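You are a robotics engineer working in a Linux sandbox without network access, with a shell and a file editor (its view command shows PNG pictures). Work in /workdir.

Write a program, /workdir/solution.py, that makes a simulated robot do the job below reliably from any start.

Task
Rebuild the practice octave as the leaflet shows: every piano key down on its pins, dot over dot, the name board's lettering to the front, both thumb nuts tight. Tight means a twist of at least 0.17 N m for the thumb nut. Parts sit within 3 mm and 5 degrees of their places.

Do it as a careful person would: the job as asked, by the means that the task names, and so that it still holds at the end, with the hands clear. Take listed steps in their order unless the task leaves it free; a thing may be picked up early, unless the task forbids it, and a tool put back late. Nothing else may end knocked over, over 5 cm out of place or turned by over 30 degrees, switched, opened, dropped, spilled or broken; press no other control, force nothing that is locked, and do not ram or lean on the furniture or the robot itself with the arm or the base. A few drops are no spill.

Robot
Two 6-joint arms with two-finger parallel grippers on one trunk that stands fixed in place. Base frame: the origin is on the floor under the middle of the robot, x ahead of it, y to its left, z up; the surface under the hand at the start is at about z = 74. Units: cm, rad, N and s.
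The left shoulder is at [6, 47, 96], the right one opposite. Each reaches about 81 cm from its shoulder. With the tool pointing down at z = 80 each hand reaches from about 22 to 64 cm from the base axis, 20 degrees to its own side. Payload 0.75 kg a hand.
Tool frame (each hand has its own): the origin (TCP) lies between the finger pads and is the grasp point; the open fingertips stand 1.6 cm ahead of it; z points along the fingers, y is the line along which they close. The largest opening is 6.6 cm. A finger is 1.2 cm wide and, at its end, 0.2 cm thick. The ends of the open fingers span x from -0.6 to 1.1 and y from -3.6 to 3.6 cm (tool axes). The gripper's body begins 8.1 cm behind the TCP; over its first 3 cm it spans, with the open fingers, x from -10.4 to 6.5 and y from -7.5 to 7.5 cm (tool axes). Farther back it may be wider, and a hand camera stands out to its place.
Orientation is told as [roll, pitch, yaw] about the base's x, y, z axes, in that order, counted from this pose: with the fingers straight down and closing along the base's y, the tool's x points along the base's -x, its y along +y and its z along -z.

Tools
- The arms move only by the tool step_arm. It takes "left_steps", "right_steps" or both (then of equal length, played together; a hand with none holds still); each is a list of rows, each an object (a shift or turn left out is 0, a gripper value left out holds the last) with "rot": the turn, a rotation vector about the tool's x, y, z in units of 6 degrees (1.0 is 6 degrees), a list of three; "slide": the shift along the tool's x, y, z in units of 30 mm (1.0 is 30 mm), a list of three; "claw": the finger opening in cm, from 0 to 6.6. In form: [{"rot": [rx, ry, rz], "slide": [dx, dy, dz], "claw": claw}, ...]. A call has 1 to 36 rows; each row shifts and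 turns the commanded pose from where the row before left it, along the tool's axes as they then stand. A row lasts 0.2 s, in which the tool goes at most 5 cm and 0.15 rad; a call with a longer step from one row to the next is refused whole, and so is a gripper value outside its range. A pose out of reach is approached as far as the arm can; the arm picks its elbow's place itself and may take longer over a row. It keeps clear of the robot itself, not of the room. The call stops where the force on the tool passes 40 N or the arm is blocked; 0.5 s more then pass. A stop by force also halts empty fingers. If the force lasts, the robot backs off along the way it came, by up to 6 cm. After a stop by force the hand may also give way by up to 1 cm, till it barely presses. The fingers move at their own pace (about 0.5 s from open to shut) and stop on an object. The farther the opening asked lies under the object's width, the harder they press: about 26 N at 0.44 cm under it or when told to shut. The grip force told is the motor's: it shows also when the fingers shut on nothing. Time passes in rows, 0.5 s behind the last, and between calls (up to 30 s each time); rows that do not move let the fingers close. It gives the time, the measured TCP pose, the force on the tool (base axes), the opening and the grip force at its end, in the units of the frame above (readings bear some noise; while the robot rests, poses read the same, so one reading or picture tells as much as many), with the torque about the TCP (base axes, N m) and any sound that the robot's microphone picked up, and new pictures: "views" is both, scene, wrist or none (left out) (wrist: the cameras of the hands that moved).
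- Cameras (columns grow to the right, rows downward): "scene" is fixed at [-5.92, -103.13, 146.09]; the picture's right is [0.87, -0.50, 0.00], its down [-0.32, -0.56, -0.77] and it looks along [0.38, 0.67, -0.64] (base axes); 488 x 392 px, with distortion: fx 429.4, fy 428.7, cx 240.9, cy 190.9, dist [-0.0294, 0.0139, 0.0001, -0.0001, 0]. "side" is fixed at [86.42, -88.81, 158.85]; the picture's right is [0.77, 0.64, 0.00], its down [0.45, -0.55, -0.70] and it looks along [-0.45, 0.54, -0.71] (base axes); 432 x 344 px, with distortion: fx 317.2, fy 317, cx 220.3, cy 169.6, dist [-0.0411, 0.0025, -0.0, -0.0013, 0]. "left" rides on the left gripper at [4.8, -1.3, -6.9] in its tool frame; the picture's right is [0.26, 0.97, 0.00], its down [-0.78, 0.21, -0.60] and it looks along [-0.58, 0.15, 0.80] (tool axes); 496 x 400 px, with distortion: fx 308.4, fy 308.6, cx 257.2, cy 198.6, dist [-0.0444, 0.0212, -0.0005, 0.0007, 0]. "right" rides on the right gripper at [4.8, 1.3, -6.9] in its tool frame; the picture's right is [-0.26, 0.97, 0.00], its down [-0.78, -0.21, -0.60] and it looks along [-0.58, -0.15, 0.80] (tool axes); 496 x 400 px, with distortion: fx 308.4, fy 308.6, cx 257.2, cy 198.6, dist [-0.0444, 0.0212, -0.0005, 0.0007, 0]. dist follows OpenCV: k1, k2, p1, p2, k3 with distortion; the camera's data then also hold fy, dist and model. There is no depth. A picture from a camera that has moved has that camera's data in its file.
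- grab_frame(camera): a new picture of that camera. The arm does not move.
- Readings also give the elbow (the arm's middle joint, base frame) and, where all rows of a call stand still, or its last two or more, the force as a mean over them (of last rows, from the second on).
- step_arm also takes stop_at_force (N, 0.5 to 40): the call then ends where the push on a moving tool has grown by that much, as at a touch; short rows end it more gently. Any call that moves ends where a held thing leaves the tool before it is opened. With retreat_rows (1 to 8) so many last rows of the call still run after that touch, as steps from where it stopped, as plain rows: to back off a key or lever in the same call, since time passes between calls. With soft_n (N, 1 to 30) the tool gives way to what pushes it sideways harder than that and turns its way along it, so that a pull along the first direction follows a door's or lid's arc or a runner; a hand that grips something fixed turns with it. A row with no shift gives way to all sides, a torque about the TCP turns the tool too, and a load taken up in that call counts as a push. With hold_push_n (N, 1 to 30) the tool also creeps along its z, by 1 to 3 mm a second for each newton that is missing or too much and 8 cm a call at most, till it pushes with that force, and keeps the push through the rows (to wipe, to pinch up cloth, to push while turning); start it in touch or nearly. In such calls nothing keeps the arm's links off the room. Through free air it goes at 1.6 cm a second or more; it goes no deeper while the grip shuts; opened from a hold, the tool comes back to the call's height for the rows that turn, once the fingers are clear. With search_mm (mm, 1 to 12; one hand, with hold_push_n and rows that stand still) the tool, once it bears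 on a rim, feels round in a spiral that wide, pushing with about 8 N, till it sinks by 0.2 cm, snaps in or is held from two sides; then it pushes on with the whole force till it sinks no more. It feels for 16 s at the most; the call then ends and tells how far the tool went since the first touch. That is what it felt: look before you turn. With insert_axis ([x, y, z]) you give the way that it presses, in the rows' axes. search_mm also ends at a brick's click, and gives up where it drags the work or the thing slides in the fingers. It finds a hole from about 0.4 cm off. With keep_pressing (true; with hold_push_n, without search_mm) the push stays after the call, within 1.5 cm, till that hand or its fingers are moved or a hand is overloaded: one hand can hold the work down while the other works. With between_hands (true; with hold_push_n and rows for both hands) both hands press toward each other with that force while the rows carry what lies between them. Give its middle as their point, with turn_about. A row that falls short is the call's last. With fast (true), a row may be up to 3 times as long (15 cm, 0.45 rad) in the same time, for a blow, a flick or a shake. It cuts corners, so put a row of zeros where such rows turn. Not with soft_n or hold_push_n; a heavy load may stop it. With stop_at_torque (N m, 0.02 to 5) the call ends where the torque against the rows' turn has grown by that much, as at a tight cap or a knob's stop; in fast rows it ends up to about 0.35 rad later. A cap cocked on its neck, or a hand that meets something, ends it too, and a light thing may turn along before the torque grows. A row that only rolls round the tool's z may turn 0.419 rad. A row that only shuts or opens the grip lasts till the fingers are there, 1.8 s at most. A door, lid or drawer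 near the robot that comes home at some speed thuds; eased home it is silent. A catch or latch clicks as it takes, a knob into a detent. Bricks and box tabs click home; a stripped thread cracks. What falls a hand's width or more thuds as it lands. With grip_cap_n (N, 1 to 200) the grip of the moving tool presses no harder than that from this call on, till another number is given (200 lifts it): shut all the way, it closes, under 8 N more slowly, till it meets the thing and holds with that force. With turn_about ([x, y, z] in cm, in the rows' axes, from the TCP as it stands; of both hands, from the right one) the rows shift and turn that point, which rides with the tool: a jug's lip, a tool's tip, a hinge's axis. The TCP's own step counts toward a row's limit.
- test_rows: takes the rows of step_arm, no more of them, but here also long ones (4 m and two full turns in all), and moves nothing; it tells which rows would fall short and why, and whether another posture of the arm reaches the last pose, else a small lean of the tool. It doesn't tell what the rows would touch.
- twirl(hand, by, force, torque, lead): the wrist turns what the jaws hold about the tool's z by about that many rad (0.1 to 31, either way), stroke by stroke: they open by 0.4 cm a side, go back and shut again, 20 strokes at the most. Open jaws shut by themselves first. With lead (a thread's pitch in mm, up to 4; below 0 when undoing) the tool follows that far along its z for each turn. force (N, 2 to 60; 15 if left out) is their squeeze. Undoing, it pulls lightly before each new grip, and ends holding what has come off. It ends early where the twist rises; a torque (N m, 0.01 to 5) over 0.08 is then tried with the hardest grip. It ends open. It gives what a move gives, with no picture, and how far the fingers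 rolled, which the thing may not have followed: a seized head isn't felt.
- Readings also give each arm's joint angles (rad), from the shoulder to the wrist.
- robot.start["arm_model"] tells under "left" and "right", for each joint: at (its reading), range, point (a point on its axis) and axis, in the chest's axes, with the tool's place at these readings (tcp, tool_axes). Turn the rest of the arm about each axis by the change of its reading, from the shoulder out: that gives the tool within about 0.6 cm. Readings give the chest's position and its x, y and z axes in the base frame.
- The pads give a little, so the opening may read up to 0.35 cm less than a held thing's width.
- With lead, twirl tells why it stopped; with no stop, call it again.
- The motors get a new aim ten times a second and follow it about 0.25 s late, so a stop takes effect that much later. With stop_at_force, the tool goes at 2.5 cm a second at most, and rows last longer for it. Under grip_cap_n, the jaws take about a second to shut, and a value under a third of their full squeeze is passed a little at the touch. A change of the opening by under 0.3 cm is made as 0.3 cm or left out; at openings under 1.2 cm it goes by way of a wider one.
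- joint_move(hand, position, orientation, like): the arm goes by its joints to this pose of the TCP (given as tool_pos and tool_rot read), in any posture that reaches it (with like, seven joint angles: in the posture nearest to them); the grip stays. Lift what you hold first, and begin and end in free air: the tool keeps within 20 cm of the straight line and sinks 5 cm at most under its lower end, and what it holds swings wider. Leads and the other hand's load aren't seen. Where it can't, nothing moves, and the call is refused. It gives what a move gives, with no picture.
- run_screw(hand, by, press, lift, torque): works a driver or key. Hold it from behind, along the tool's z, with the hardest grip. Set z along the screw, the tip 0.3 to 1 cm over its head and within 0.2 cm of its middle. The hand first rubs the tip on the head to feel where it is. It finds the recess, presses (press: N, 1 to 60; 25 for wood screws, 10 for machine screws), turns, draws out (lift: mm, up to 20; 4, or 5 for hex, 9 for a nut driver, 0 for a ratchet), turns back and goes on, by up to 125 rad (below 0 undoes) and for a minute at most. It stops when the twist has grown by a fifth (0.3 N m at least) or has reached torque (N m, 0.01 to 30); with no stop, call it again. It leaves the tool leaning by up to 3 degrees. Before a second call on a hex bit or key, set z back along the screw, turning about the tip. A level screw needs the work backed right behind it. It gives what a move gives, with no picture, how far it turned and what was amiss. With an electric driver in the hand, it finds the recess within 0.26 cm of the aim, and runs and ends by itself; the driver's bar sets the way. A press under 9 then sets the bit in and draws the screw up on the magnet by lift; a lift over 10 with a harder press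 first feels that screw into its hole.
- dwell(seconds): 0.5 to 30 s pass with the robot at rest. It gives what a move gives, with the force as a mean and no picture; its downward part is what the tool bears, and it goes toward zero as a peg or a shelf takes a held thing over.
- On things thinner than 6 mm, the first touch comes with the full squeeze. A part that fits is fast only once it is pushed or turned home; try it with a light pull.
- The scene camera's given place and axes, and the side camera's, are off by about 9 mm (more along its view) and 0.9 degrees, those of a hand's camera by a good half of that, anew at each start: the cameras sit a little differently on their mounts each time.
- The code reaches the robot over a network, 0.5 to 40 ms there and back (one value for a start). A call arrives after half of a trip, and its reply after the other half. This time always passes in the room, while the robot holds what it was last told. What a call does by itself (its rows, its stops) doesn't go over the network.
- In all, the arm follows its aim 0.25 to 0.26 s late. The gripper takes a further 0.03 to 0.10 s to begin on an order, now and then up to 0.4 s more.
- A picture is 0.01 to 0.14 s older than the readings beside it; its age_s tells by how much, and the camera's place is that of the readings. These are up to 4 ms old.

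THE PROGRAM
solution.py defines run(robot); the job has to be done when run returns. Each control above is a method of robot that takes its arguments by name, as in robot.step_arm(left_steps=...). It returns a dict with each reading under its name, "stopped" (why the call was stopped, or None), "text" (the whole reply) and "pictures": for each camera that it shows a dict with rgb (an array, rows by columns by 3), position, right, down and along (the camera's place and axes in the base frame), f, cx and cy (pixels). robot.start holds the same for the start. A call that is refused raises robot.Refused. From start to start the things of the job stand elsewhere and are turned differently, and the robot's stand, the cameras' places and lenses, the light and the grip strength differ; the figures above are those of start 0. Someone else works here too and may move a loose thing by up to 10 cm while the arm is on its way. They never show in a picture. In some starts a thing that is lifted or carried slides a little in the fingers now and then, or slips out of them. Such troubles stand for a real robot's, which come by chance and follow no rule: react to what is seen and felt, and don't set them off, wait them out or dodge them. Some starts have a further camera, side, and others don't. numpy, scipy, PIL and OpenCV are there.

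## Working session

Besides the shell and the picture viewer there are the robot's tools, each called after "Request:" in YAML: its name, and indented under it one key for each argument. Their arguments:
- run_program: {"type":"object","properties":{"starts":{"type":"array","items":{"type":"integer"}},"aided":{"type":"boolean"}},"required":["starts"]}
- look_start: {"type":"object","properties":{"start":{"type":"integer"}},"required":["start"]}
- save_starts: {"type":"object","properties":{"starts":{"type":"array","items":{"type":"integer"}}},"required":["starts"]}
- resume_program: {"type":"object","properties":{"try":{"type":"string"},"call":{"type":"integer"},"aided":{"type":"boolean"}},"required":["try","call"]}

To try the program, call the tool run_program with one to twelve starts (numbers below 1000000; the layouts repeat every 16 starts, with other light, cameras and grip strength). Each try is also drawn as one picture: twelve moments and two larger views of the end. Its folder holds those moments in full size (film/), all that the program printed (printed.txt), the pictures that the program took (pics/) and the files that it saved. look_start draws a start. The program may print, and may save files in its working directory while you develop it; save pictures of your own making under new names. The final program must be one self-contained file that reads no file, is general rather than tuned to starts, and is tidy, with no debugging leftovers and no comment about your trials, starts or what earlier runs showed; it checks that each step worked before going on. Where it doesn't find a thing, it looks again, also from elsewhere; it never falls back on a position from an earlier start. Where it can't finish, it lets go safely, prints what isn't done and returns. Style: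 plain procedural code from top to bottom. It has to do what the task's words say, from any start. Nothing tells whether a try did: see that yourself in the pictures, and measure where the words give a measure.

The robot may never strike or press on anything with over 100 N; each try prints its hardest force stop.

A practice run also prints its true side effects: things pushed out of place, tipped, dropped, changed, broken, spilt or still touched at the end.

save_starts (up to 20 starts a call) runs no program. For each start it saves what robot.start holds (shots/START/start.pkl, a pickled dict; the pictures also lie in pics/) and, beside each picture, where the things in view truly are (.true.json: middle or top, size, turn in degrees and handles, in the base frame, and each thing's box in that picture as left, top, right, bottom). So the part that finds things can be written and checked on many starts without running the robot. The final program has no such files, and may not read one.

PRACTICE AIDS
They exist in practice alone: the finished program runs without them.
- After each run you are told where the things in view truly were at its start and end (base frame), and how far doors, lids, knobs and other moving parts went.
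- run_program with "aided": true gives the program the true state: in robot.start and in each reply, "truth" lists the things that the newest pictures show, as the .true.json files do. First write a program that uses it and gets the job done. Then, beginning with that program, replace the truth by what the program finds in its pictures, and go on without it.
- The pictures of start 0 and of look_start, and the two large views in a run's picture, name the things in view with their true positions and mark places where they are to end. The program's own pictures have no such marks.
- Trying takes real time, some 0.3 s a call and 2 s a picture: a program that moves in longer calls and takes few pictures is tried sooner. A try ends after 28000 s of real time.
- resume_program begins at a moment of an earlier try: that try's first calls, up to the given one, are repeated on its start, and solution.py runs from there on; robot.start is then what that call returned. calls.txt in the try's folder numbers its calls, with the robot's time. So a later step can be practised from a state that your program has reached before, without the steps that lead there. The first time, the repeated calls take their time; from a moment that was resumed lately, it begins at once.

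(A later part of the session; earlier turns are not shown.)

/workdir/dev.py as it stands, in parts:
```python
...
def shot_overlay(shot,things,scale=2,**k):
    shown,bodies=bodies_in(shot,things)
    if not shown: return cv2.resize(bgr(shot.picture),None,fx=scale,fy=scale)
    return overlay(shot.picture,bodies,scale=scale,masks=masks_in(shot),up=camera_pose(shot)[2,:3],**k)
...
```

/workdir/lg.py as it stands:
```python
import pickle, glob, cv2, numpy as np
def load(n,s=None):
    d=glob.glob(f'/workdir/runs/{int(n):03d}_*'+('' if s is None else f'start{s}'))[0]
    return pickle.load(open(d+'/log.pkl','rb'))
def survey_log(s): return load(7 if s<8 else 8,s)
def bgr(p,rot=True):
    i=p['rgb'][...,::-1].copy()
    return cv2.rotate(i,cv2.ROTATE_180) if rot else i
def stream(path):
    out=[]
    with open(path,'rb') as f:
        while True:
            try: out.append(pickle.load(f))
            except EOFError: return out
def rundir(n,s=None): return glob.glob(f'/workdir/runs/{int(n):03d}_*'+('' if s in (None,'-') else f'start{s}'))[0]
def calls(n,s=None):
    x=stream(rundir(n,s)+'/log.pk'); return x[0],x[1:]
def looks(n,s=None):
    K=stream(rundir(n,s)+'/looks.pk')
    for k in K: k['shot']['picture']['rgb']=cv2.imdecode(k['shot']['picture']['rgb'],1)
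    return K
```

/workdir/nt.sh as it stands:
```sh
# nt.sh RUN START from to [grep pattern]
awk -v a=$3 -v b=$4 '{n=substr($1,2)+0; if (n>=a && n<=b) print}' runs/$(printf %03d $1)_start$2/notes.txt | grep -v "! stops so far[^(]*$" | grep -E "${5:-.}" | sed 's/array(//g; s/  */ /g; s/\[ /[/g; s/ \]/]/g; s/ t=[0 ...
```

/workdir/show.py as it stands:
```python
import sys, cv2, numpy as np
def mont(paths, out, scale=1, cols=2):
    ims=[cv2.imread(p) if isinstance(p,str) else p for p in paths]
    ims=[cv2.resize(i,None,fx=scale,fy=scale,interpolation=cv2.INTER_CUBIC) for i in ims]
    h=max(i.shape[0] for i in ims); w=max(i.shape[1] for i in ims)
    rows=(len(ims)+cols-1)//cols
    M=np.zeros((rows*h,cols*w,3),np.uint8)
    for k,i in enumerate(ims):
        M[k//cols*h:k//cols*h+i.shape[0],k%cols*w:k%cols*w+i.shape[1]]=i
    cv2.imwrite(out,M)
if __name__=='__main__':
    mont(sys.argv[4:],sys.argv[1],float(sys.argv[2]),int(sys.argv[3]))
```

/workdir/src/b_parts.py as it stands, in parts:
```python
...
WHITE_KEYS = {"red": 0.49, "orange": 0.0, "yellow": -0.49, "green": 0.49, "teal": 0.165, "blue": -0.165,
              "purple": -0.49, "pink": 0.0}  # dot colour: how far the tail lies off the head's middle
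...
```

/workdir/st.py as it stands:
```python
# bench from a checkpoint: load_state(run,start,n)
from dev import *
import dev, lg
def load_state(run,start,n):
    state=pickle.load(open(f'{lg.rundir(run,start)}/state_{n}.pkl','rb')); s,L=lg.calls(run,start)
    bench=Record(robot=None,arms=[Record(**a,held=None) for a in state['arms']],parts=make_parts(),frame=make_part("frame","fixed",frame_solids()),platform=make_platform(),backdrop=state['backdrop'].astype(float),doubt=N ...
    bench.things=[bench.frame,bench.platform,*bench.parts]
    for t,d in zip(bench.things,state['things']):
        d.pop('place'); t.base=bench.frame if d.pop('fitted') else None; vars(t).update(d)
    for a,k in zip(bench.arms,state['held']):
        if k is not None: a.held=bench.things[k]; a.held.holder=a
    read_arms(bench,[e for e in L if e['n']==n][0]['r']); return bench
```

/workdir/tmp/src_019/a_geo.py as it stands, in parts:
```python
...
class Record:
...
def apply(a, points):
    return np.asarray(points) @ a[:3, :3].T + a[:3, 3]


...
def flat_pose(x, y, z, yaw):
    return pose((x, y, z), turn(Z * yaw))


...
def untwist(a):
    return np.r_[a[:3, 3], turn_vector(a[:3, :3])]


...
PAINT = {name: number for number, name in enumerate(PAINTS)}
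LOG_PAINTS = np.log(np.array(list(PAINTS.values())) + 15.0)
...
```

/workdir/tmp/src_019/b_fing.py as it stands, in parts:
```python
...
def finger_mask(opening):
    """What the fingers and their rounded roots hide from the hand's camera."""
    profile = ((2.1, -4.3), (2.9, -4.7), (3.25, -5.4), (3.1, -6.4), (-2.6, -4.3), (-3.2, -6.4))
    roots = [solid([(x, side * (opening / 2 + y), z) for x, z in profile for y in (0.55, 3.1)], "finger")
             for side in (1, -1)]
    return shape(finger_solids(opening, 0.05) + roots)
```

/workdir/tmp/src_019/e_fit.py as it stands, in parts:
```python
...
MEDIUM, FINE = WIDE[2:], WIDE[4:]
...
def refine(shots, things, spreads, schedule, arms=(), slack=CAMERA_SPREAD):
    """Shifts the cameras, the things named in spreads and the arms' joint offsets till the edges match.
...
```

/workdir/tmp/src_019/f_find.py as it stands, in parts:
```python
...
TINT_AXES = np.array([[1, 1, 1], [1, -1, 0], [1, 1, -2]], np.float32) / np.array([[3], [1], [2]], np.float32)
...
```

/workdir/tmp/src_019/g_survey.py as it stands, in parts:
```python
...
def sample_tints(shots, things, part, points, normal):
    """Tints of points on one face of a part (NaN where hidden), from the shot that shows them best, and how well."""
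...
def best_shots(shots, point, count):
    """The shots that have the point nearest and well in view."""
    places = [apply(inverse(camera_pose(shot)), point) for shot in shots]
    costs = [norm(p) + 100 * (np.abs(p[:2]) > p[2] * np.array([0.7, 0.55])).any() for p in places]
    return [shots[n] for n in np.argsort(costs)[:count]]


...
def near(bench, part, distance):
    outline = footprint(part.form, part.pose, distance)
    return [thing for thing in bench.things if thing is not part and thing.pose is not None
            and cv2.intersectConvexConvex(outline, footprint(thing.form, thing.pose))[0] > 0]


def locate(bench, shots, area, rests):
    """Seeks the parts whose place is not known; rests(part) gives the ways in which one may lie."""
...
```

```bash
cd /workdir && for s in 40 41 42 44 45 46; do echo "-- $s"; W=120 ./nt.sh 20 $s 0 999 "zigzag|threaded|SETB|slip|checked" | awk '/zigzag/{printf "%s z %s F %s | ", $1, $5, $NF; next} /checked/{print "   checked", $3, $4, $12, $13; next} {print}' ; done
```

```text
-- 40
[61] SETBACK the name board is not where it was
[105] z 2.125 F -0.8] | [107] z 0.727 F -0.2] | [110] threaded [0.08 0.035 -0.051 -0.003 0.001 -0.003] [2.6, -0.9, 1.4]
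   checked 0.56 0.54 [-0.061 0.026]
[133] z 2.127 F 0.5] | [135] z 0.699 F 0.1] | [138] threaded [0.023 0.037 0.017 -0.006 0.002 -0.002] [1.8, 0.8, 0.5]
   checked 0.53 0.5 [-0.052 0.012]
[161] z 2.185 F 1.3] | [163] z 0.727 F -0.9] | [166] threaded [0.077 0.073 -0.063 0.002 -0. -0.002] [3.2, 2.7, 0.7]
   checked 0.55 0.52 [-0.063 0.014]
[190] z 2.097 F -0.3] | [192] z 0.779 F -1.5] | [195] threaded [0.072 -0.042 -0.058 -0. 0.002 -0.003] [2.6, 1.3, 1.7]
   checked 0.54 0.52 [-0.063 0.028]
-- 41
[94] z 2.245 F -0.8] | [96] z 0.885 F 0.8] | [99] threaded [0. 0.044 0.182 0.003 0.008 -0.001] [0.3, 0.7, -0.2]
   checked 0.52 0.13 [-0.102 -0.102]
[109] SETBACK the name board is not where it was
[147] SETBACK the name board is not where it was
[184] SETBACK the name board is not in sight
[220] SETBACK the name board is not in sight
-- 42
[90] z 2.062 F -2.7] | [92] z 0.676 F 1.4] | [95] threaded [0.091 0.059 -0.096 0.003 0.005 -0.001] [2.1, 3.3, 2.0]
   checked 0.41 0.19 [-0.149 -0.104]
[117] z 2.097 F -1.6] | [119] z 0.624 F -0.5] | [122] threaded [0.034 0.084 -0.106 0.004 0.004 -0.003] [1.4, -0.4, -0.3]
   checked 0.39 0.04 [-0.151 -0.088]
[144] z 1.955 F -1.6] | [146] z 0.613 F -2.7] | [149] threaded [0.006 0.058 -0.109 0.002 0.007 -0.004] [0.9, 0.2, -0.1]
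   checked 0.46 0.39 [-0.097 -0.018]
[172] z 2.13 F -0.4] | [174] z 0.649 F -1.3] | [177] threaded [0.037 0.074 -0.116 0.006 -0.002 -0.003] [-0.4, 0.4, -0.3]
   checked 0.41 0.18 [-0.183 -0.09]
-- 44
[74] SETBACK the orange key is not in sight
[110] SETBACK the orange key is not in sight
[164] z 2.102 F -1.1] | [166] z 1.192 F -3.0] | [167] z 0.432 F 0.8] | [170] threaded [-0.043 0.047 -0.025 -0.002 0. -0.] [5.6, -8.2, 1.6]
   checked 0.49 0.0 [-0.042 -0.074]
[192] z 2.188 F -0.9] | [194] z 0.701 F -1.5] | [197] threaded [0.054 0.032 0.013 -0.004 -0.003 0.002] [-3.1, -3.4, -0.6]
   checked 0.34 0.22 [-0.187 -0.096]
[219] z 2.036 F -1.4] | [221] z 0.669 F -0.1] | [224] threaded [0.03 0.096 0.007 -0.005 -0.003 0.001] [-5.4, -6.7, -1.5]
   checked 0.35 0.14 [-0.285 -0.091]
[247] z 2.236 F 0.8] | [249] z 0.878 F -1.0] | [252] threaded [0.054 0.107 0.014 -0.001 -0.004 -0.001] [1.2, 1.3, -0.9]
   checked 0.33 0.16 [-0.145 -0.087]
-- 45
[124] z 1.849 F -0.5] | [126] z 1.313 F -1.1] | [127] z 0.382 F -2.9] | [130] threaded [0.012 0.077 -0.044 0.002 -0. -0.004] [6.2, -8.0, 0.9]
   checked 0.59 0.54 [-0.042 -0.027]
[155] z 2.13 F -2.6] | [157] z 0.888 F -0.8] | [160] threaded [-0.005 0.13 0.053 0.002 -0.011 0.004] [8.4, 12.2, 4.8]
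   checked 0.51 0.21 [-0.171 -0.137]
[183] z 2.057 F -1.2] | [185] z 1.122 F 2.6] | [186] z 0.354 F -2.6] | [189] threaded [-0.049 -0.091 -0.047 0.008 -0.002 0.002] [-2.8, -1.6, -3.2]
   checked 0.52 0.33 [-0.233 -0.204]
[216] z 2.361 F -2.3] | [218] z 0.678 F -1.9] | [221] threaded [-0.008 -0.094 -0.031 -0.006 -0.004 0.005] [3.9, 5.8, -1.2]
   checked 0.51 0.3 [-0.207 -0.148]
-- 46
[91] z 2.239 F -0.8] | [93] z 1.135 F -2.2] | [94] z 1.095 F 6.2] | [95] z 0.655 F -1.7] | [98] threaded [0.084 -0.598 0.243 -0.198 0.002 0.009] [0.6, -1.4, -0.2]
[107] z 2.205 F -2.9] | [109] z 1.182 F -0.6] | [110] z 1.094 F 8.2] | [111] z 0.732 F 0.8] | [114] slip [0.338 -0.087 -0.024 -0.01 0.384 -0.017]
[114] SETBACK the name board has slid in the hand
[141] z 2.182 F 1.5] | [143] z 1.028 F 1.1] | [144] z 0.57 F -0.4] | [147] threaded [-0.009 0.033 0.136 -0.013 0.001 0.003] [-1.1, -1.9, -1.4]
   checked 0.46 0.41 [-0.082 -0.008]
[170] z 2.146 F -1.3] | [172] z 0.922 F -1.6] | [175] threaded [0.037 0.082 -0.032 -0.006 0.005 0.001] [2.5, 2.4, -1.1]
   checked 0.47 0.42 [-0.085 -0.002]
[198] z 2.076 F -1.6] | [200] z 0.911 F -0.9] | [203] threaded [0.023 0.083 -0.052 -0.002 0.005 -0.002] [2.2, 2.6, -0.9]
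   checked 0.47 0.43 [-0.099 0.016]
[216] SETBACK the name board slipped out of the hand
[252] SETBACK the name board is not in sight
[288] SETBACK the name board is not in sight
[299] SETBACK the hands cannot get at the name board
```

```bash
cd /workdir && W=150 ./nt.sh 20 46 70 148 "hover|helper|inspect|zigzag|GUESS|==|gripped" | head -50; python lk.py 20 46 "[86,87,88,97,98,104,105]" 1 4 >/dev/null
```

```text
[71] == name board right 0.0 0 0 False
[78] gripped 0.89 [-0.004 0.022 0.036 0.002 -0.001 0.005]
[80] inspect 0.61 0.0 62.0 0.77 139.0 [-0. -0.014 -0.064 -0.001 0.001 0.002] [0.04 -0.194 -0.096 0. 0.003 -0.]
[83] inspect 0.46 0.0 112.0 0.76 843.0 [-0. 0.008 0.002 0.002 -0. -0.002] [-0.04 -0.132 -0.044 -0. 0.002 -0.002]
[84] helper 0.28 0.08 97.0 0.56 700.0 [0.262 -0.006 0.108 -0.001 -0.001 0.] [-0.113 0.061 -0.126 -0.003 -0.006 -0.006]
[86] inspect 0.47 0.0 113.0 0.75 838.0 [-0. 0.005 -0.071 0. -0.001 -0.001] [-0.022 -0.114 -0.066 -0. 0.001 -0.001]
[87] helper 0.26 0.05 95.0 0.55 595.0 [-0.096 -0.022 0.035 -0. -0.008 -0.001] [-0.119 0.06 -0.134 -0.003 -0.006 -0.007]
[89] hover [0.01 -0.073 2.925 -0.003 -0. -0.001] -2.5
[91] zigzag [0.135 -0.291 2.239 0.004 -0.002 0.001] [-1.0, -0.5, -0.8]
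[93] zigzag [0.034 0.29 1.135 0.002 -0.001 0.001] [-0.3, -1.3, -2.2]
[94] zigzag [0.119 0.266 1.095 0.004 -0.002 0.001] [-1.8, -1.3, 6.2]
[95] zigzag [0.15 -0.235 0.655 0.001 0.001 -0.004] [0.9, 0.6, -1.7]
[97] GUESSES 25 0.09 0.34
[97] inspect 0.42 0.0 109.0 0.68 694.0 [-0.386 0.012 0.136 0.001 0.154 0.01] [-0.002 -0.122 -0.03 0. -0.001 -0.002]
[98] helper 0.41 0.0 66.0 0.5 496.0 [0.006 -0.006 -0.097 -0. 0.04 0.002] [-0.164 0.074 -0.136 -0.003 -0.005 -0.006]
[100] inspect 0.44 0.0 115.0 0.76 948.0 [-0. -0.003 -0.006 0. -0. -0.002] [-0.027 -0.127 -0.044 0. 0.003 -0.001]
[101] helper 0.35 0.06 100.0 0.59 678.0 [-0.128 -0.009 0.056 0. 0.011 0.001] [-0.148 0.072 -0.127 -0.003 -0.005 -0.006]
[103] inspect 0.45 0.0 114.0 0.74 709.0 [-0. -0.005 -0.064 -0. -0.001 -0.001] [-0.053 -0.113 -0.081 -0.001 0.002 -0.001]
[104] helper 0.28 0.14 96.0 0.56 586.0 [-0.177 -0.01 0.063 0. -0.003 0.] [-0.151 0.072 -0.126 -0.003 -0.005 -0.007]
[105] hover [0.005 0.02 2.983 -0. -0.001 -0.003] -2.2
[107] zigzag [0.092 -0.265 2.205 -0.001 -0.003 0.001] [-1.1, -1.0, -2.9]
[109] zigzag [0.043 0.309 1.182 0.005 0.002 0.001] [-1.3, -0.5, -0.6]
[110] zigzag [0.132 0.472 1.094 0.009 -0.005 0.003] [2.9, 4.2, 8.2]
[111] zigzag [0.094 -0.123 0.732 0.004 0.004 0.002] [2.6, 2.4, 0.8]
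[113] GUESSES 25 0.07 0.31
[113] inspect 0.38 0.0 114.0 0.66 639.0 [-1.158 -0.064 0.1 0.009 0.155 0.015] [-0.031 -0.119 -0.097 0.001 0.003 -0.001]
[114] helper 0.4 0.0 66.0 0.51 481.0 [-0.002 -0.011 0.044 -0. 0.034 0.002] [-0.147 0.073 -0.152 -0.004 -0.005 -0.006]
[118] inspect 0.49 0.0 66.0 0.0 0.0 [-0. -0.016 -0.019 -0.005 0.001 -0.004] [0.023 -0.175 -0.162 0. 0.003 -0.001]
[123] == name board right 0.0 0 0 False
[129] gripped 0.89 [0.009 0.005 -0.065 -0.002 0.003 0.002]
[131] inspect 0.56 0.0 62.0 0.74 150.0 [-0. 0.004 -0.088 0.003 0.001 0.002] [0.039 -0.229 -0.109 0. 0.002 -0.001]
[134] inspect 0.43 0.0 110.0 0.76 844.0 [0. 0.018 -0.271 -0.006 -0.001 -0.001] [-0.044 -0.098 -0.046 0.001 0.003 -0.001]
[135] helper 0.43 0.38 95.0 0.5 680.0 [0.035 0.008 -0.056 0.001 -0.002 0.001] [-0.138 0.077 -0.151 -0.003 -0.006 -0.006]
[137] inspect 0.43 0.0 109.0 0.75 840.0 [-0. -0.013 -0.042 0. -0. -0.] [-0.006 -0.124 -0.052 0. 0. -0.002]
[138] helper 0.47 0.41 95.0 0.55 591.0 [-0.089 -0.012 0.076 0. 0.001 0.] [-0.141 0.067 -0.149 -0.003 -0.006 -0.007]
[139] hover [-0.08 -0.069 2.959 -0.003 0.001 0.] -2.0
[141] zigzag [-0.023 -0.366 2.182 0.001 0.001 0.002] [1.5, 1.0, 1.5]
[143] zigzag [0.084 -0.066 1.028 -0.006 0.003 -0.003] [2.5, 1.5, 1.1]
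[144] zigzag [0.045 -0.076 0.57 -0.006 0.001 -0.003] [2.0, 2.1, -0.4]
[146] inspect 0.45 0.0 101.0 0.66 782.0 [-0. -0.003 -0.077 -0.001 0.001 0.004] [0.019 -0.122 -0.035 -0. -0. -0.003]
[147] helper 0.47 0.3 78.0 0.46 478.0 [0.13 -0.007 0.061 0. 0.009 0.002] [-0.141 0.053 -0.119 -0.004 -0.005 -0.006]
```

View /workdir/tmp/a.png

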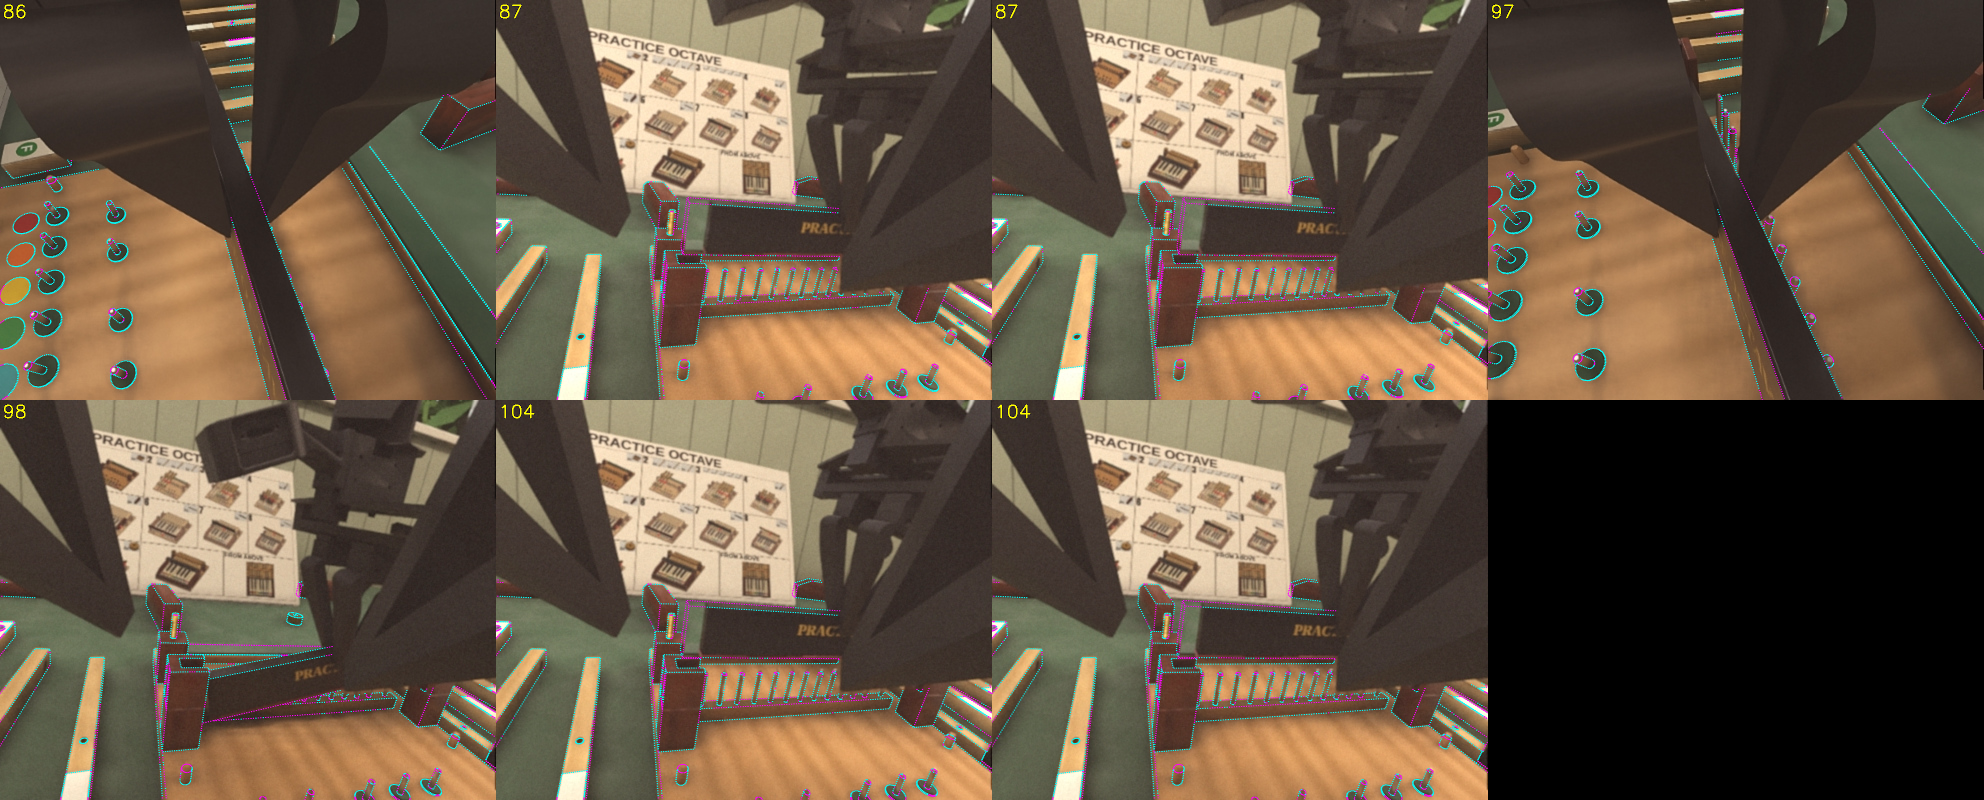

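```bash
cd /workdir && W=150 ./nt.sh 20 40 50 100 "sight|==|SETB|found|absent" | head; W=150 ./nt.sh 20 41 100 150 "sight|==|SETB|found|absent" | head; W=150 ./nt.sh 20 46 38 72 "sight|==|SETB|found|absent|set down|inspect"; python lk.py 20 40 "[58,61]" 1 2 >/dev/null; cp tmp/a.png tmp/b.png; python lk.py 20 41 "[103,107,109]" 1 3 >/dev/null; python -c "
import cv2,numpy as np
a=cv2.imread('tmp/b.png');b=cv2.imread('tmp/a.png');cv2.imwrite('tmp/a.png',np.hstack([a[:,-496:],b]))"
```

```text
[56] == name board left 6.32 0.45 0 True
[59] sight name board left 0.49 0.5 159.0 [0.042 0.076 -0. -0. 0. 0.001] [0.025 -0.02 -0.066 0.001 -0.001 -0.001]
[61] sight name board left 0.43 0.05 213.0 [0.101 -0.15 -0. -0. -0. -0.] [-0.034 -0.009 -0.161 -0.001 0.001 -0.001]
[61] SETBACK the name board is not where it was
[72] found name board [63.168 15.253 74. -0. -0. 1.991] [0.026 -0.005 0. -0. -0. -0.001]
[72] == name board left 6.32 0.45 0 True
[74] sight name board left 0.48 0.5 160.0 [0.041 0.051 -0. -0. 0. 0.002] [-0.044 -0.029 -0.101 0. -0.002 -0.001]
[76] sight name board left 0.46 0.46 212.0 [-0.012 0.026 -0. -0. -0. -0.003] [-0.048 -0.047 -0.197 0. -0. -0.001]
[87] == name board right 0.0 0 0 False
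[90] sight name board right 0.71 0.03 88.0 [0.088 -0.044 -0. -0. 0. 0.006] [0.018 0.192 -0.184 -0.003 0.002 0.002]
[104] == name board right 0.0 0 0 False
[106] sight name board right 0.34 0.34 146.0 [0.016 -0.041 -0. -0. -0. -0.002] [-0.032 -0.018 -0.033 0.001 0.002 0.]
[109] sight name board right 0.15 0.15 175.0 [0.305 0.253 -0. 0. 0. 0.036] [0.019 -0.021 -0.003 0.001 0.001 -0.]
[109] SETBACK the name board is not where it was
[145] found name board [38.979 50.466 74. 0. -0. 0.002] [0.773 67.227 -4.899 -0. -0. -1.561]
[145] == name board left 5.48 0 0 True
[147] sight name board left 0.16 0.01 143.0 [0.031 0.111 0. 0. -0. -0.012] [-0.014 -0.009 -0.002 0. -0.001 -0.001]
[147] SETBACK the name board is not where it was
[55] == name board left 8.12 0.45 -0.15 True
[58] sight name board left 0.34 0.34 130.0 [0.049 0.027 0. 0. 0. 0.006] [0.096 -0.078 0.066 -0. -0.001 0.004]
[60] sight name board left 0.52 0.53 116.0 [0.075 0.071 0. 0. 0. 0.001] [0.059 -0.059 0.012 0.001 -0.003 -0.]
[64] inspect 0.56 0.0 97.0 0.0 0.0 [0. 0.049 0.058 0.004 0.001 -0.004] [0.059 -0.038 -0.021 0.001 -0.003 -0.001]
[66] inspect 0.53 0.0 61.0 0.27 17.0 [1.441 0.126 -0.566 -0.008 0. 0.002] [0.203 -0.137 -0.188 0.001 -0.001 0.004]
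[69] set down [0.054 -0.085 0.01 -0.001 -0.001 0.001] -1.8
[71] == name board right 0.0 0 0 False
```

View /workdir/tmp/a.png

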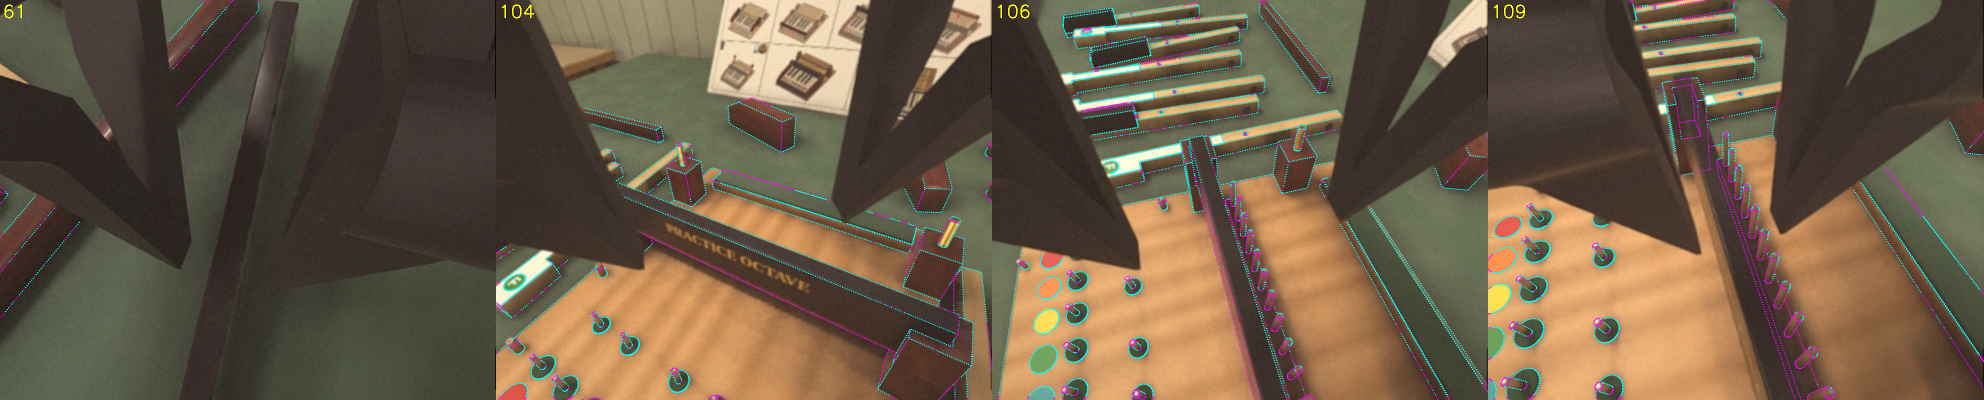

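```bash
cd /workdir && cat dev.py lg.py lk.py; W=150 ./nt.sh 20 44 0 140 "sight|==|SETB|found|absent|set down|checkp|frame"
```

```text
import sys,os,pickle,glob,time
import __main__
for f in sorted(glob.glob('/workdir/src/*.py')): exec(compile(open(f).read(),f,'exec'))
from show import mont
from lg import load,bgr,survey_log
np.set_printoptions(precision=3,suppress=True,linewidth=170)
def campose(p): 
    return pose(p['position'],Rotation.from_matrix(np.array([p['right'],p['down'],p['along']]).T).as_matrix())
def overlay(pic,bodies,sought=None,scale=2,rot=True,masks=(),spacing=2.5,crop=None,up=np.array([0,0,-1.])):
    im=cv2.resize(bgr(pic,False),None,fx=scale,fy=scale,interpolation=cv2.INTER_CUBIC)
    s=find_edges(pic,bodies,range(len(bodies)) if sought is None else sought,3,up,spacing,masks)
    if len(s.flat):
        r,w=assign(s,np.zeros(len(s.flat)),1.0)
        c,rr=to_pixels(pic,s.flat)
        for a,b,ww in zip(c,rr,w): cv2.circle(im,(int((a+.5)*scale*16-8),int((b+.5)*scale*16-8)),10,(255,255,0) if ww>0.4 else (255,0,255),-1,cv2.LINE_AA,4)
    if crop: im=im[crop[1]*scale:crop[3]*scale,crop[0]*scale:crop[2]*scale]
    return cv2.rotate(im,cv2.ROTATE_180) if rot else im
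Record.__module__='dev'

def shot_overlay(shot,things,scale=2,**k):
    shown,bodies=bodies_in(shot,things)
    if not shown: return cv2.resize(bgr(shot.picture),None,fx=scale,fy=scale)
    return overlay(shot.picture,bodies,scale=scale,masks=masks_in(shot),up=camera_pose(shot)[2,:3],**k)
def note(*a): print(*a)
import pickle, glob, cv2, numpy as np
def load(n,s=None):
    d=glob.glob(f'/workdir/runs/{int(n):03d}_*'+('' if s is None else f'start{s}'))[0]
    return pickle.load(open(d+'/log.pkl','rb'))
def survey_log(s): return load(7 if s<8 else 8,s)
def bgr(p,rot=True):
    i=p['rgb'][...,::-1].copy()
    return cv2.rotate(i,cv2.ROTATE_180) if rot else i
def stream(path):
    out=[]
    with open(path,'rb') as f:
        while True:
            try: out.append(pickle.load(f))
            except EOFError: return out
def rundir(n,s=None): return glob.glob(f'/workdir/runs/{int(n):03d}_*'+('' if s in (None,'-') else f'start{s}'))[0]
def calls(n,s=None):
    x=stream(rundir(n,s)+'/log.pk'); return x[0],x[1:]
def looks(n,s=None):
    K=stream(rundir(n,s)+'/looks.pk')
    for k in K: k['shot']['picture']['rgb']=cv2.imdecode(k['shot']['picture']['rgb'],1)
    return K
# lk.py RUN START "indices" scale cols [plain] : overlays of the logged looks -> tmp/a.png
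from dev import *
from lg import looks
def rebuild(lk,before=False):
    shot=Record(**lk['shot']); shot.arm=Record(**lk['shot']['arm']); shot.fingers=finger_mask(shot.opening)
    if not hasattr(shot,'other'): shot.other=(6.6,pose((0,0,500)))
    things=[make_part('frame','fixed',frame_solids()),make_platform(),*make_parts()]
    for t,d,b in zip(things,lk['things'],lk['before']):
        t.pose,t.grip,t.base=d['pose'],d['grip'],things[0] if d['fitted'] else None
        if before: t.pose,t.grip=b
        t.holder=shot.arm if d['held']==shot.arm.side else (Record() if d['held'] else None)
    return shot,things
if __name__=='__main__':
    K=looks(sys.argv[1],sys.argv[2]); ims=[]
    ns=[k['n'] for k in K]
    for n in eval(sys.argv[3]):
        k=K[ns.index(n)] if n in ns else K[int(np.argmin(np.abs(np.array(ns)-n)))]
        shot,things=rebuild(k); sc=float(sys.argv[4])
        im=cv2.resize(bgr(shot.picture),None,fx=2,fy=2,interpolation=cv2.INTER_CUBIC) if len(sys.argv)>6 else shot_overlay(shot,things,2)
        cv2.putText(im,str(k['n']),(5,35),0,1.2,(0,255,255),2); ims.append(im)
    mont(ims,'/workdir/tmp/a.png',sc/2,int(sys.argv[5]))
[0] checkpoint
[38] checkpoint
[74] SETBACK the orange key is not in sight
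[74] checkpoint
[110] SETBACK the orange key is not in sight
[110] checkpoint
[112] sight front strip left 0.34 0.34 146.0 [0.025 -0.013 -0. -0. 0. 0.001] [0.015 -0.05 -0.085 -0.002 -0.001 -0.001]
[114] sight front strip left 0.29 0.29 182.0 [0.01 0.013 0. -0. 0. 0.004] [0.017 -0.017 -0.045 -0.001 -0.001 -0.002]
[122] set down [0.076 -0.061 1.701 -0.002 -0.002 0.003] 6.0
[124] frame shift [1.5 0. 0.] right 0
```

```bash
cd /workdir && python - <<'EOF'
from lg import *
print([k['n'] for k in looks(20,44)][:60])
EOF
python lk.py 20 44 "[25,31,33,41,43,45,47,49]" 0.9 4 >/dev/null
```

```text
[3, 5, 7, 9, 11, 13, 15, 17, 19, 21, 24, 26, 28, 30, 32, 34, 36, 38, 40, 42, 44, 46, 48, 51, 53, 55, 57, 59, 61, 63, 66, 68, 70, 72, 74, 76, 78, 80, 82, 84, 87, 89, 91, 93, 95, 97, 99, 102, 104, 106, 108, 110, 112, 114, 118, 121, 127, 137, 139, 141]Traceback (most recent call last):
  File "/workdir/lk.py", line 19, in <module>
    im=cv2.resize(bgr(shot.picture),None,fx=2,fy=2,interpolation=cv2.INTER_CUBIC) if len(sys.argv)>6 else shot_overlay(shot,things,2)
                                                                                                          ~~~~~~~~~~~~^^^^^^^^^^^^^^^
  File "/workdir/dev.py", line 21, in shot_overlay
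    shown,bodies=bodies_in(shot,things)
                 ~~~~~~~~~^^^^^^^^^^^^^
  File "/workdir/src/e_fit.py", line 48, in bodies_in
    view = inverse(camera_pose(shot))
                   ~~~~~~~~~~~^^^^^^
  File "/workdir/src/e_fit.py", line 25, in camera_pose
    return tool_poses(shot.arm, shot.joints[None] + shot.arm.offsets)[0] @ shot.arm.mount @ twist(shot.slack)
           ~~~~~~~~~~~~~~~~~~~~~~~~~~~~~~~~~~~~~~~~~~~~~~~~~~~~~~~~~~~~~~^~~~~~~~~~~~~~~~
ValueError: matmul: Input operand 1 does not have enough dimensions (has 0, gufunc core with signature (n?,k),(k,m?)->(n?,m?) requires 1)
```

View /workdir/tmp/a.png

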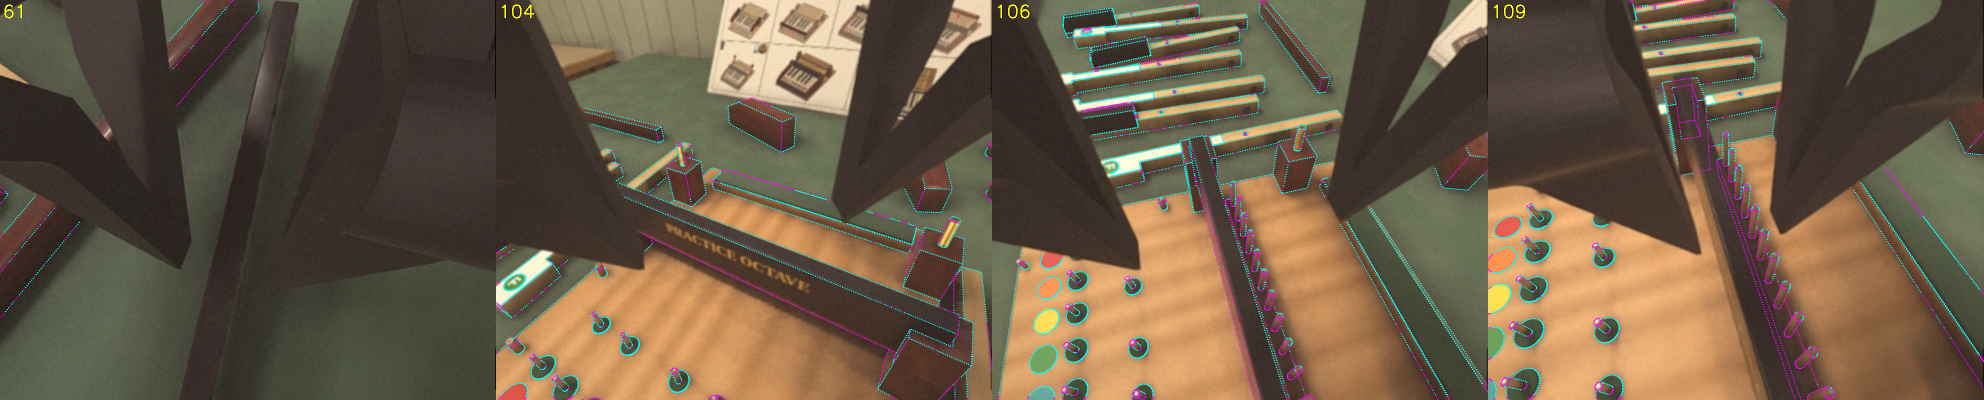

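```bash
cd /workdir && cat >> st.py <<'EOF'
def load_shots(bench,run,start,lo,hi):
    out=[]
    for k in lg.looks(run,start):
        if lo<=k['n']<=hi:
            s=Record(**k['shot']); s.arm=[a for a in bench.arms if a.side==k['shot']['arm']['side']][0]; s.fingers=finger_mask(s.opening); s.slack=np.zeros(6); out.append(s)
    return out
def show_shots(bench,shots,scale=.9,cols=4,extra=()):
    ims=[]
    for s in shots:
        im=shot_overlay(s,bench.things+list(extra),2); cv2.putText(im,str(getattr(s,'n','')),(5,35),0,1.2,(0,255,255),2); ims.append(im)
    mont(ims,'/workdir/tmp/a.png',scale/2,cols)
EOF
cat > tmp/t1.py <<'EOF'
from st import *
b=load_state(20,44,38); k=b.parts[1]; print(k.pose, k.last_seen is not None and untwist(k.last_seen))
for p in b.parts[:8]: print(p.name, p.pose is not None and untwist(p.pose))
S=load_shots(b,20,44,24,48); show_shots(b,[s for s in S if s.n in (24,30,32,40,42,44,46,48)])
EOF
python - < tmp/t1.py
```

```text
None [31.208 39.186 74.    -0.     0.     0.085]
red key [ 34.734 -26.726  74.     -0.     -0.     -0.003]
orange key False
yellow key [ 33.181 -37.743  74.     -0.     -0.      0.067]
green key [34.251 11.698 74.    -0.    -0.    -0.063]
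teal key False
blue key [ 33.342 -47.96   74.     -0.     -0.      0.061]
purple key [34.488 22.165 74.     0.    -0.     0.011]
pink key [ 34.832 -31.89   74.     -0.     -0.      0.025]
```

View /workdir/tmp/a.png

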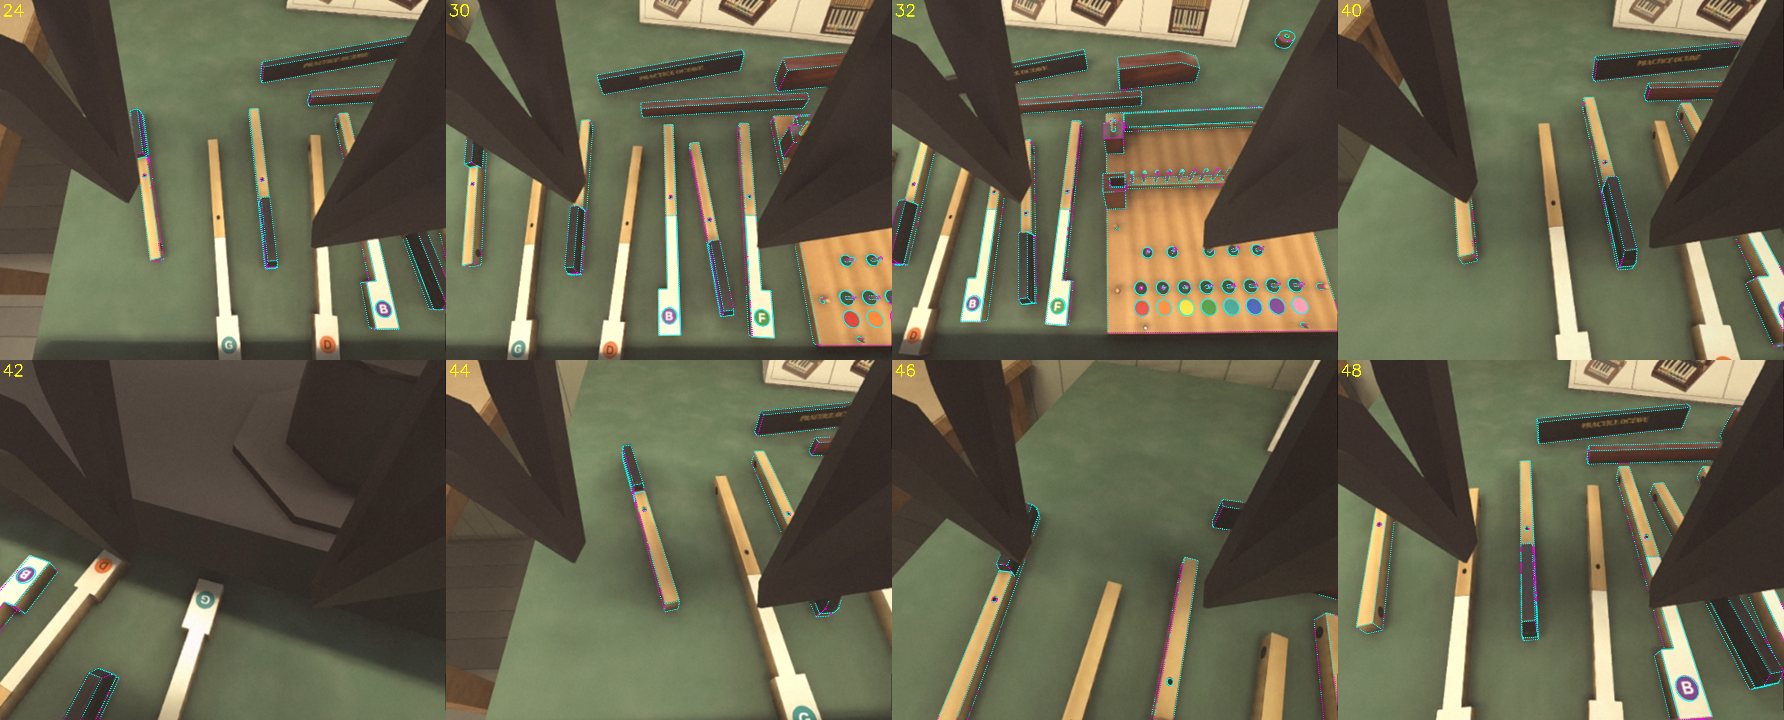

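```bash
cd /workdir && cat > tmp/t1.py <<'EOF'
from st import *
import dev
b=load_state(20,44,38)
_dn=dev.dot_name
def dn(shots,things,key):
    ring = [(-11.17 + 0.55 * np.cos(angle), 0.55 * np.sin(angle), 1.8) for angle in np.arange(18) * np.pi / 9]
    beside = [(x, y, 1.8) for x in (-10.0, -9.7) for y in np.linspace(-0.75, 0.75, 6)]
    size, found = sample_tints(shots, things, key, ring + beside, Z)
    r=_dn(shots,things,key); print('key at',untwist(key.pose)[[0,1,5]],key.kind,size,r)
    if found is not None:
        dot = found[:18] - np.nanmedian(found[18:], axis=0)
        dot = np.nanmedian(dot[np.argsort(-np.abs(dot).sum(1))[:12]], axis=0); print('   ',dot,np.nanmedian(found[18:], axis=0))
    return r
dev.dot_name=dn
_s=dev.settle
def st(b,s,p,a):
    r=_s(b,s,p,a); print('settle',p.name,untwist(p.pose)[[0,1,5]],round(r,2)); return r
dev.settle=st
print((LOG_PAINTS[[PAINT[colour] for colour in WHITE_KEYS]] - LOG_PAINTS[PAINT["white"]]) @ TINT_AXES.T)
for lo,hi in ((24,38),(40,48)):
    print(lo); b=load_state(20,44,38); locate(b,load_shots(b,20,44,lo,hi),((10,50),(20,58)),upright)
EOF
python - < tmp/t1.py 2>&1 | head -70
```

```text
[[-0.697  0.913  0.481]
 [-0.492  0.477  0.787]
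 [-0.321  0.045  0.908]
 [-0.715 -0.546  0.246]
 [-0.517 -0.689 -0.397]
 [-0.59  -0.256 -0.759]
 [-0.598  0.417 -0.473]
 [-0.172  0.389 -0.041]]
24
settle teal key [31.243 38.658  0.062] 0.68
key at [31.243 38.658  0.062] white 0.030617195256459867 None
    [-0.787 -0.239 -0.155] [ 5.512 -0.21  -0.058]
settle teal key [31.226 27.032 -0.096] 0.45
key at [31.226 27.032 -0.096] white 0.02897206594760636 None
    [-0.83   0.488  0.484] [ 5.541 -0.21  -0.013]
settle teal key [44.351 39.814 -3.08 ] 0.07
key at [44.351 39.814 -3.08 ] white 0.02819280490982885 None
    [0.019 0.017 0.003] [ 4.814 -0.293  0.051]
settle teal key [31.243 38.658  0.062] 0.68
key at [31.243 38.658  0.062] white 0.030617195256459867 None
    [-0.787 -0.239 -0.155] [ 5.512 -0.21  -0.058]
settle teal key [31.226 27.032 -0.096] 0.45
key at [31.226 27.032 -0.096] white 0.02897206594760636 None
    [-0.83   0.488  0.484] [ 5.541 -0.21  -0.013]
settle teal key [44.351 39.814 -3.08 ] 0.07
key at [44.351 39.814 -3.08 ] white 0.02819280490982885 None
    [0.019 0.017 0.003] [ 4.814 -0.293  0.051]
40
settle teal key [31.284 26.994 -0.086] 0.52
key at [31.284 26.994 -0.086] white 0.029548359146668333 None
    [-0.737  0.494  0.531] [ 5.5   -0.141  0.059]
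settle teal key [31.253 38.68   0.062] 0.75
key at [31.253 38.68   0.062] white 0.039352634566498665 None
    [-0.704 -0.301 -0.125] [ 5.57  -0.199 -0.087]
settle teal key [44.874 39.844 -3.081] 0.07
key at [44.874 39.844 -3.081] white 0.02219096717165294 None
    [-0.018 -0.02   0.005] [ 4.766 -0.271  0.048]
settle teal key [31.284 26.994 -0.086] 0.52
key at [31.284 26.994 -0.086] white 0.029548359146668333 None
    [-0.737  0.494  0.531] [ 5.5   -0.141  0.059]
settle teal key [31.253 38.68   0.062] 0.75
key at [31.253 38.68   0.062] white 0.039352634566498665 None
    [-0.704 -0.301 -0.125] [ 5.57  -0.199 -0.087]
settle teal key [44.874 39.844 -3.081] 0.07
key at [44.874 39.844 -3.081] white 0.02219096717165294 None
    [-0.018 -0.02   0.005] [ 4.766 -0.271  0.048]
```

```bash
cd /workdir && cat > tmp/t1.py <<'EOF'
from st import *
import dev,re,collections
ring = [(-11.17 + 0.55 * np.cos(angle), 0.55 * np.sin(angle), 1.8) for angle in np.arange(18) * np.pi / 9]
old = [(x, y, 1.8) for x in (-10.0, -9.7) for y in np.linspace(-0.75, 0.75, 6)]
new = [(-11.17+sx*x, sy*y, 1.8) for x,y in ((0.75,0.8),(1.0,0.55),(1.1,0.1)) for sx in (1,-1) for sy in (1,-1)]
R=collections.defaultdict(list)
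for d in sorted(glob.glob('runs/01[89]_start*')+glob.glob('runs/020_start*')):
    run,start=int(d[5:8]),int(d.split('start')[1])
    ns=sorted(int(re.findall(r'state_(\d+)',f)[0]) for f in glob.glob(d+'/state_*')); n=[k for k in ns if k>30][0]
    try: b=load_state(run,start,n)
    except Exception as e: continue
    S=load_shots(b,run,start,0,n)
    if start==44:
        b.parts[1].pose=flat_pose(31.226,27.032,74,-.096); b.parts[4].pose=flat_pose(31.243,38.658,74,.062)
    for k in b.parts[:8]:
        if k.pose is None: print(start,k.name,'missing'); continue
        S2=[Record(**vars(s)) for s in best_shots(S,apply(k.pose,(-11,0,1.8)),4)]
        refine(S2,[k,*near(b,k,5)],{},FINE)
        o=[]
        for beside in (old,new):
            size, found = sample_tints(S2, [k,*near(b,k,10)], k, ring + beside, Z)
            if found is None: o+=[np.nan]*3; continue
            dot = found[:18] - np.nanmedian(found[18:], axis=0)
            dot = np.nanmedian(dot[np.argsort(-np.abs(dot).sum(1))[:12]], axis=0); o+=[dot[0],np.degrees(np.arctan2(dot[2],dot[1])+.5)%360-28.6,np.hypot(*dot[1:])]
        R[k.name].append(o)
for k,v in R.items():
    v=np.array(v); print(k,len(v),np.isnan(v).sum(0)[[0,3]],'\n  min',np.nanmin(v,0).round(2),'\n  med',np.nanmedian(v,0).round(2),'\n  max',np.nanmax(v,0).round(2))
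EOF
python - < tmp/t1.py 2>&1 | head -70
```

```text
Traceback (most recent call last):
  File "<stdin>", line 9, in <module>
IndexError: list index out of range
```

```bash
cd /workdir && sed -i 's/n=\[k for k in ns if k>30\]\[0\]/n=([k for k in ns if k>30]+[0])[0]\n    if not n: continue/' tmp/t1.py && python - < tmp/t1.py 2>&1 | head -70
```

```text
red key 21 [0 0] 
  min [-0.73 23.8   0.59 -0.73 24.9   0.61] 
  med [-0.58 27.05  0.73 -0.57 28.12  0.73] 
  max [-0.48 34.16  0.91 -0.48 34.11  0.91]
orange key 21 [0 0] 
  min [-0.76 44.93  0.61 -0.53 47.82  0.61] 
  med [-0.5  54.91  0.75 -0.49 55.61  0.77] 
  max [-0.36 64.26  0.87 -0.36 64.15  0.86]
yellow key 21 [0 0] 
  min [-0.41 81.49  0.69 -0.41 81.56  0.69] 
  med [-0.37 84.35  0.83 -0.37 84.28  0.83] 
  max [-0.27 89.19  0.94 -0.27 89.17  0.94]
green key 21 [0 0] 
  min [ -0.74 140.77   0.37  -0.75 140.41   0.38] 
  med [ -0.66 151.89   0.47  -0.66 149.67   0.46] 
  max [ -0.53 164.62   0.59  -0.53 164.46   0.58]
teal key 21 [0 0] 
  min [ -0.79 200.18   0.28  -0.55 200.06   0.32] 
  med [ -0.46 212.25   0.53  -0.46 212.05   0.53] 
  max [ -0.22 214.13   0.72  -0.22 214.08   0.71]
blue key 21 [0 0] 
  min [ -0.69 249.18   0.55  -0.69 249.07   0.53] 
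  med [ -0.6  254.57   0.68  -0.6  254.84   0.68] 
  max [ -0.53 261.47   0.77  -0.53 261.43   0.76]
purple key 21 [1 1] 
  min [ -0.66 299.17   0.36  -0.66 299.14   0.35] 
  med [ -0.52 306.11   0.44  -0.54 307.02   0.44] 
  max [ -0.39 323.5    0.54  -0.39 323.42   0.54]
pink key 21 [0 0] 
  min [ -0.24 -23.6    0.18  -0.23 -23.87   0.18] 
  med [-0.21 -8.24  0.36 -0.2  -6.2   0.35] 
  max [-0.07  1.08  0.42 -0.07  4.6   0.41]
```

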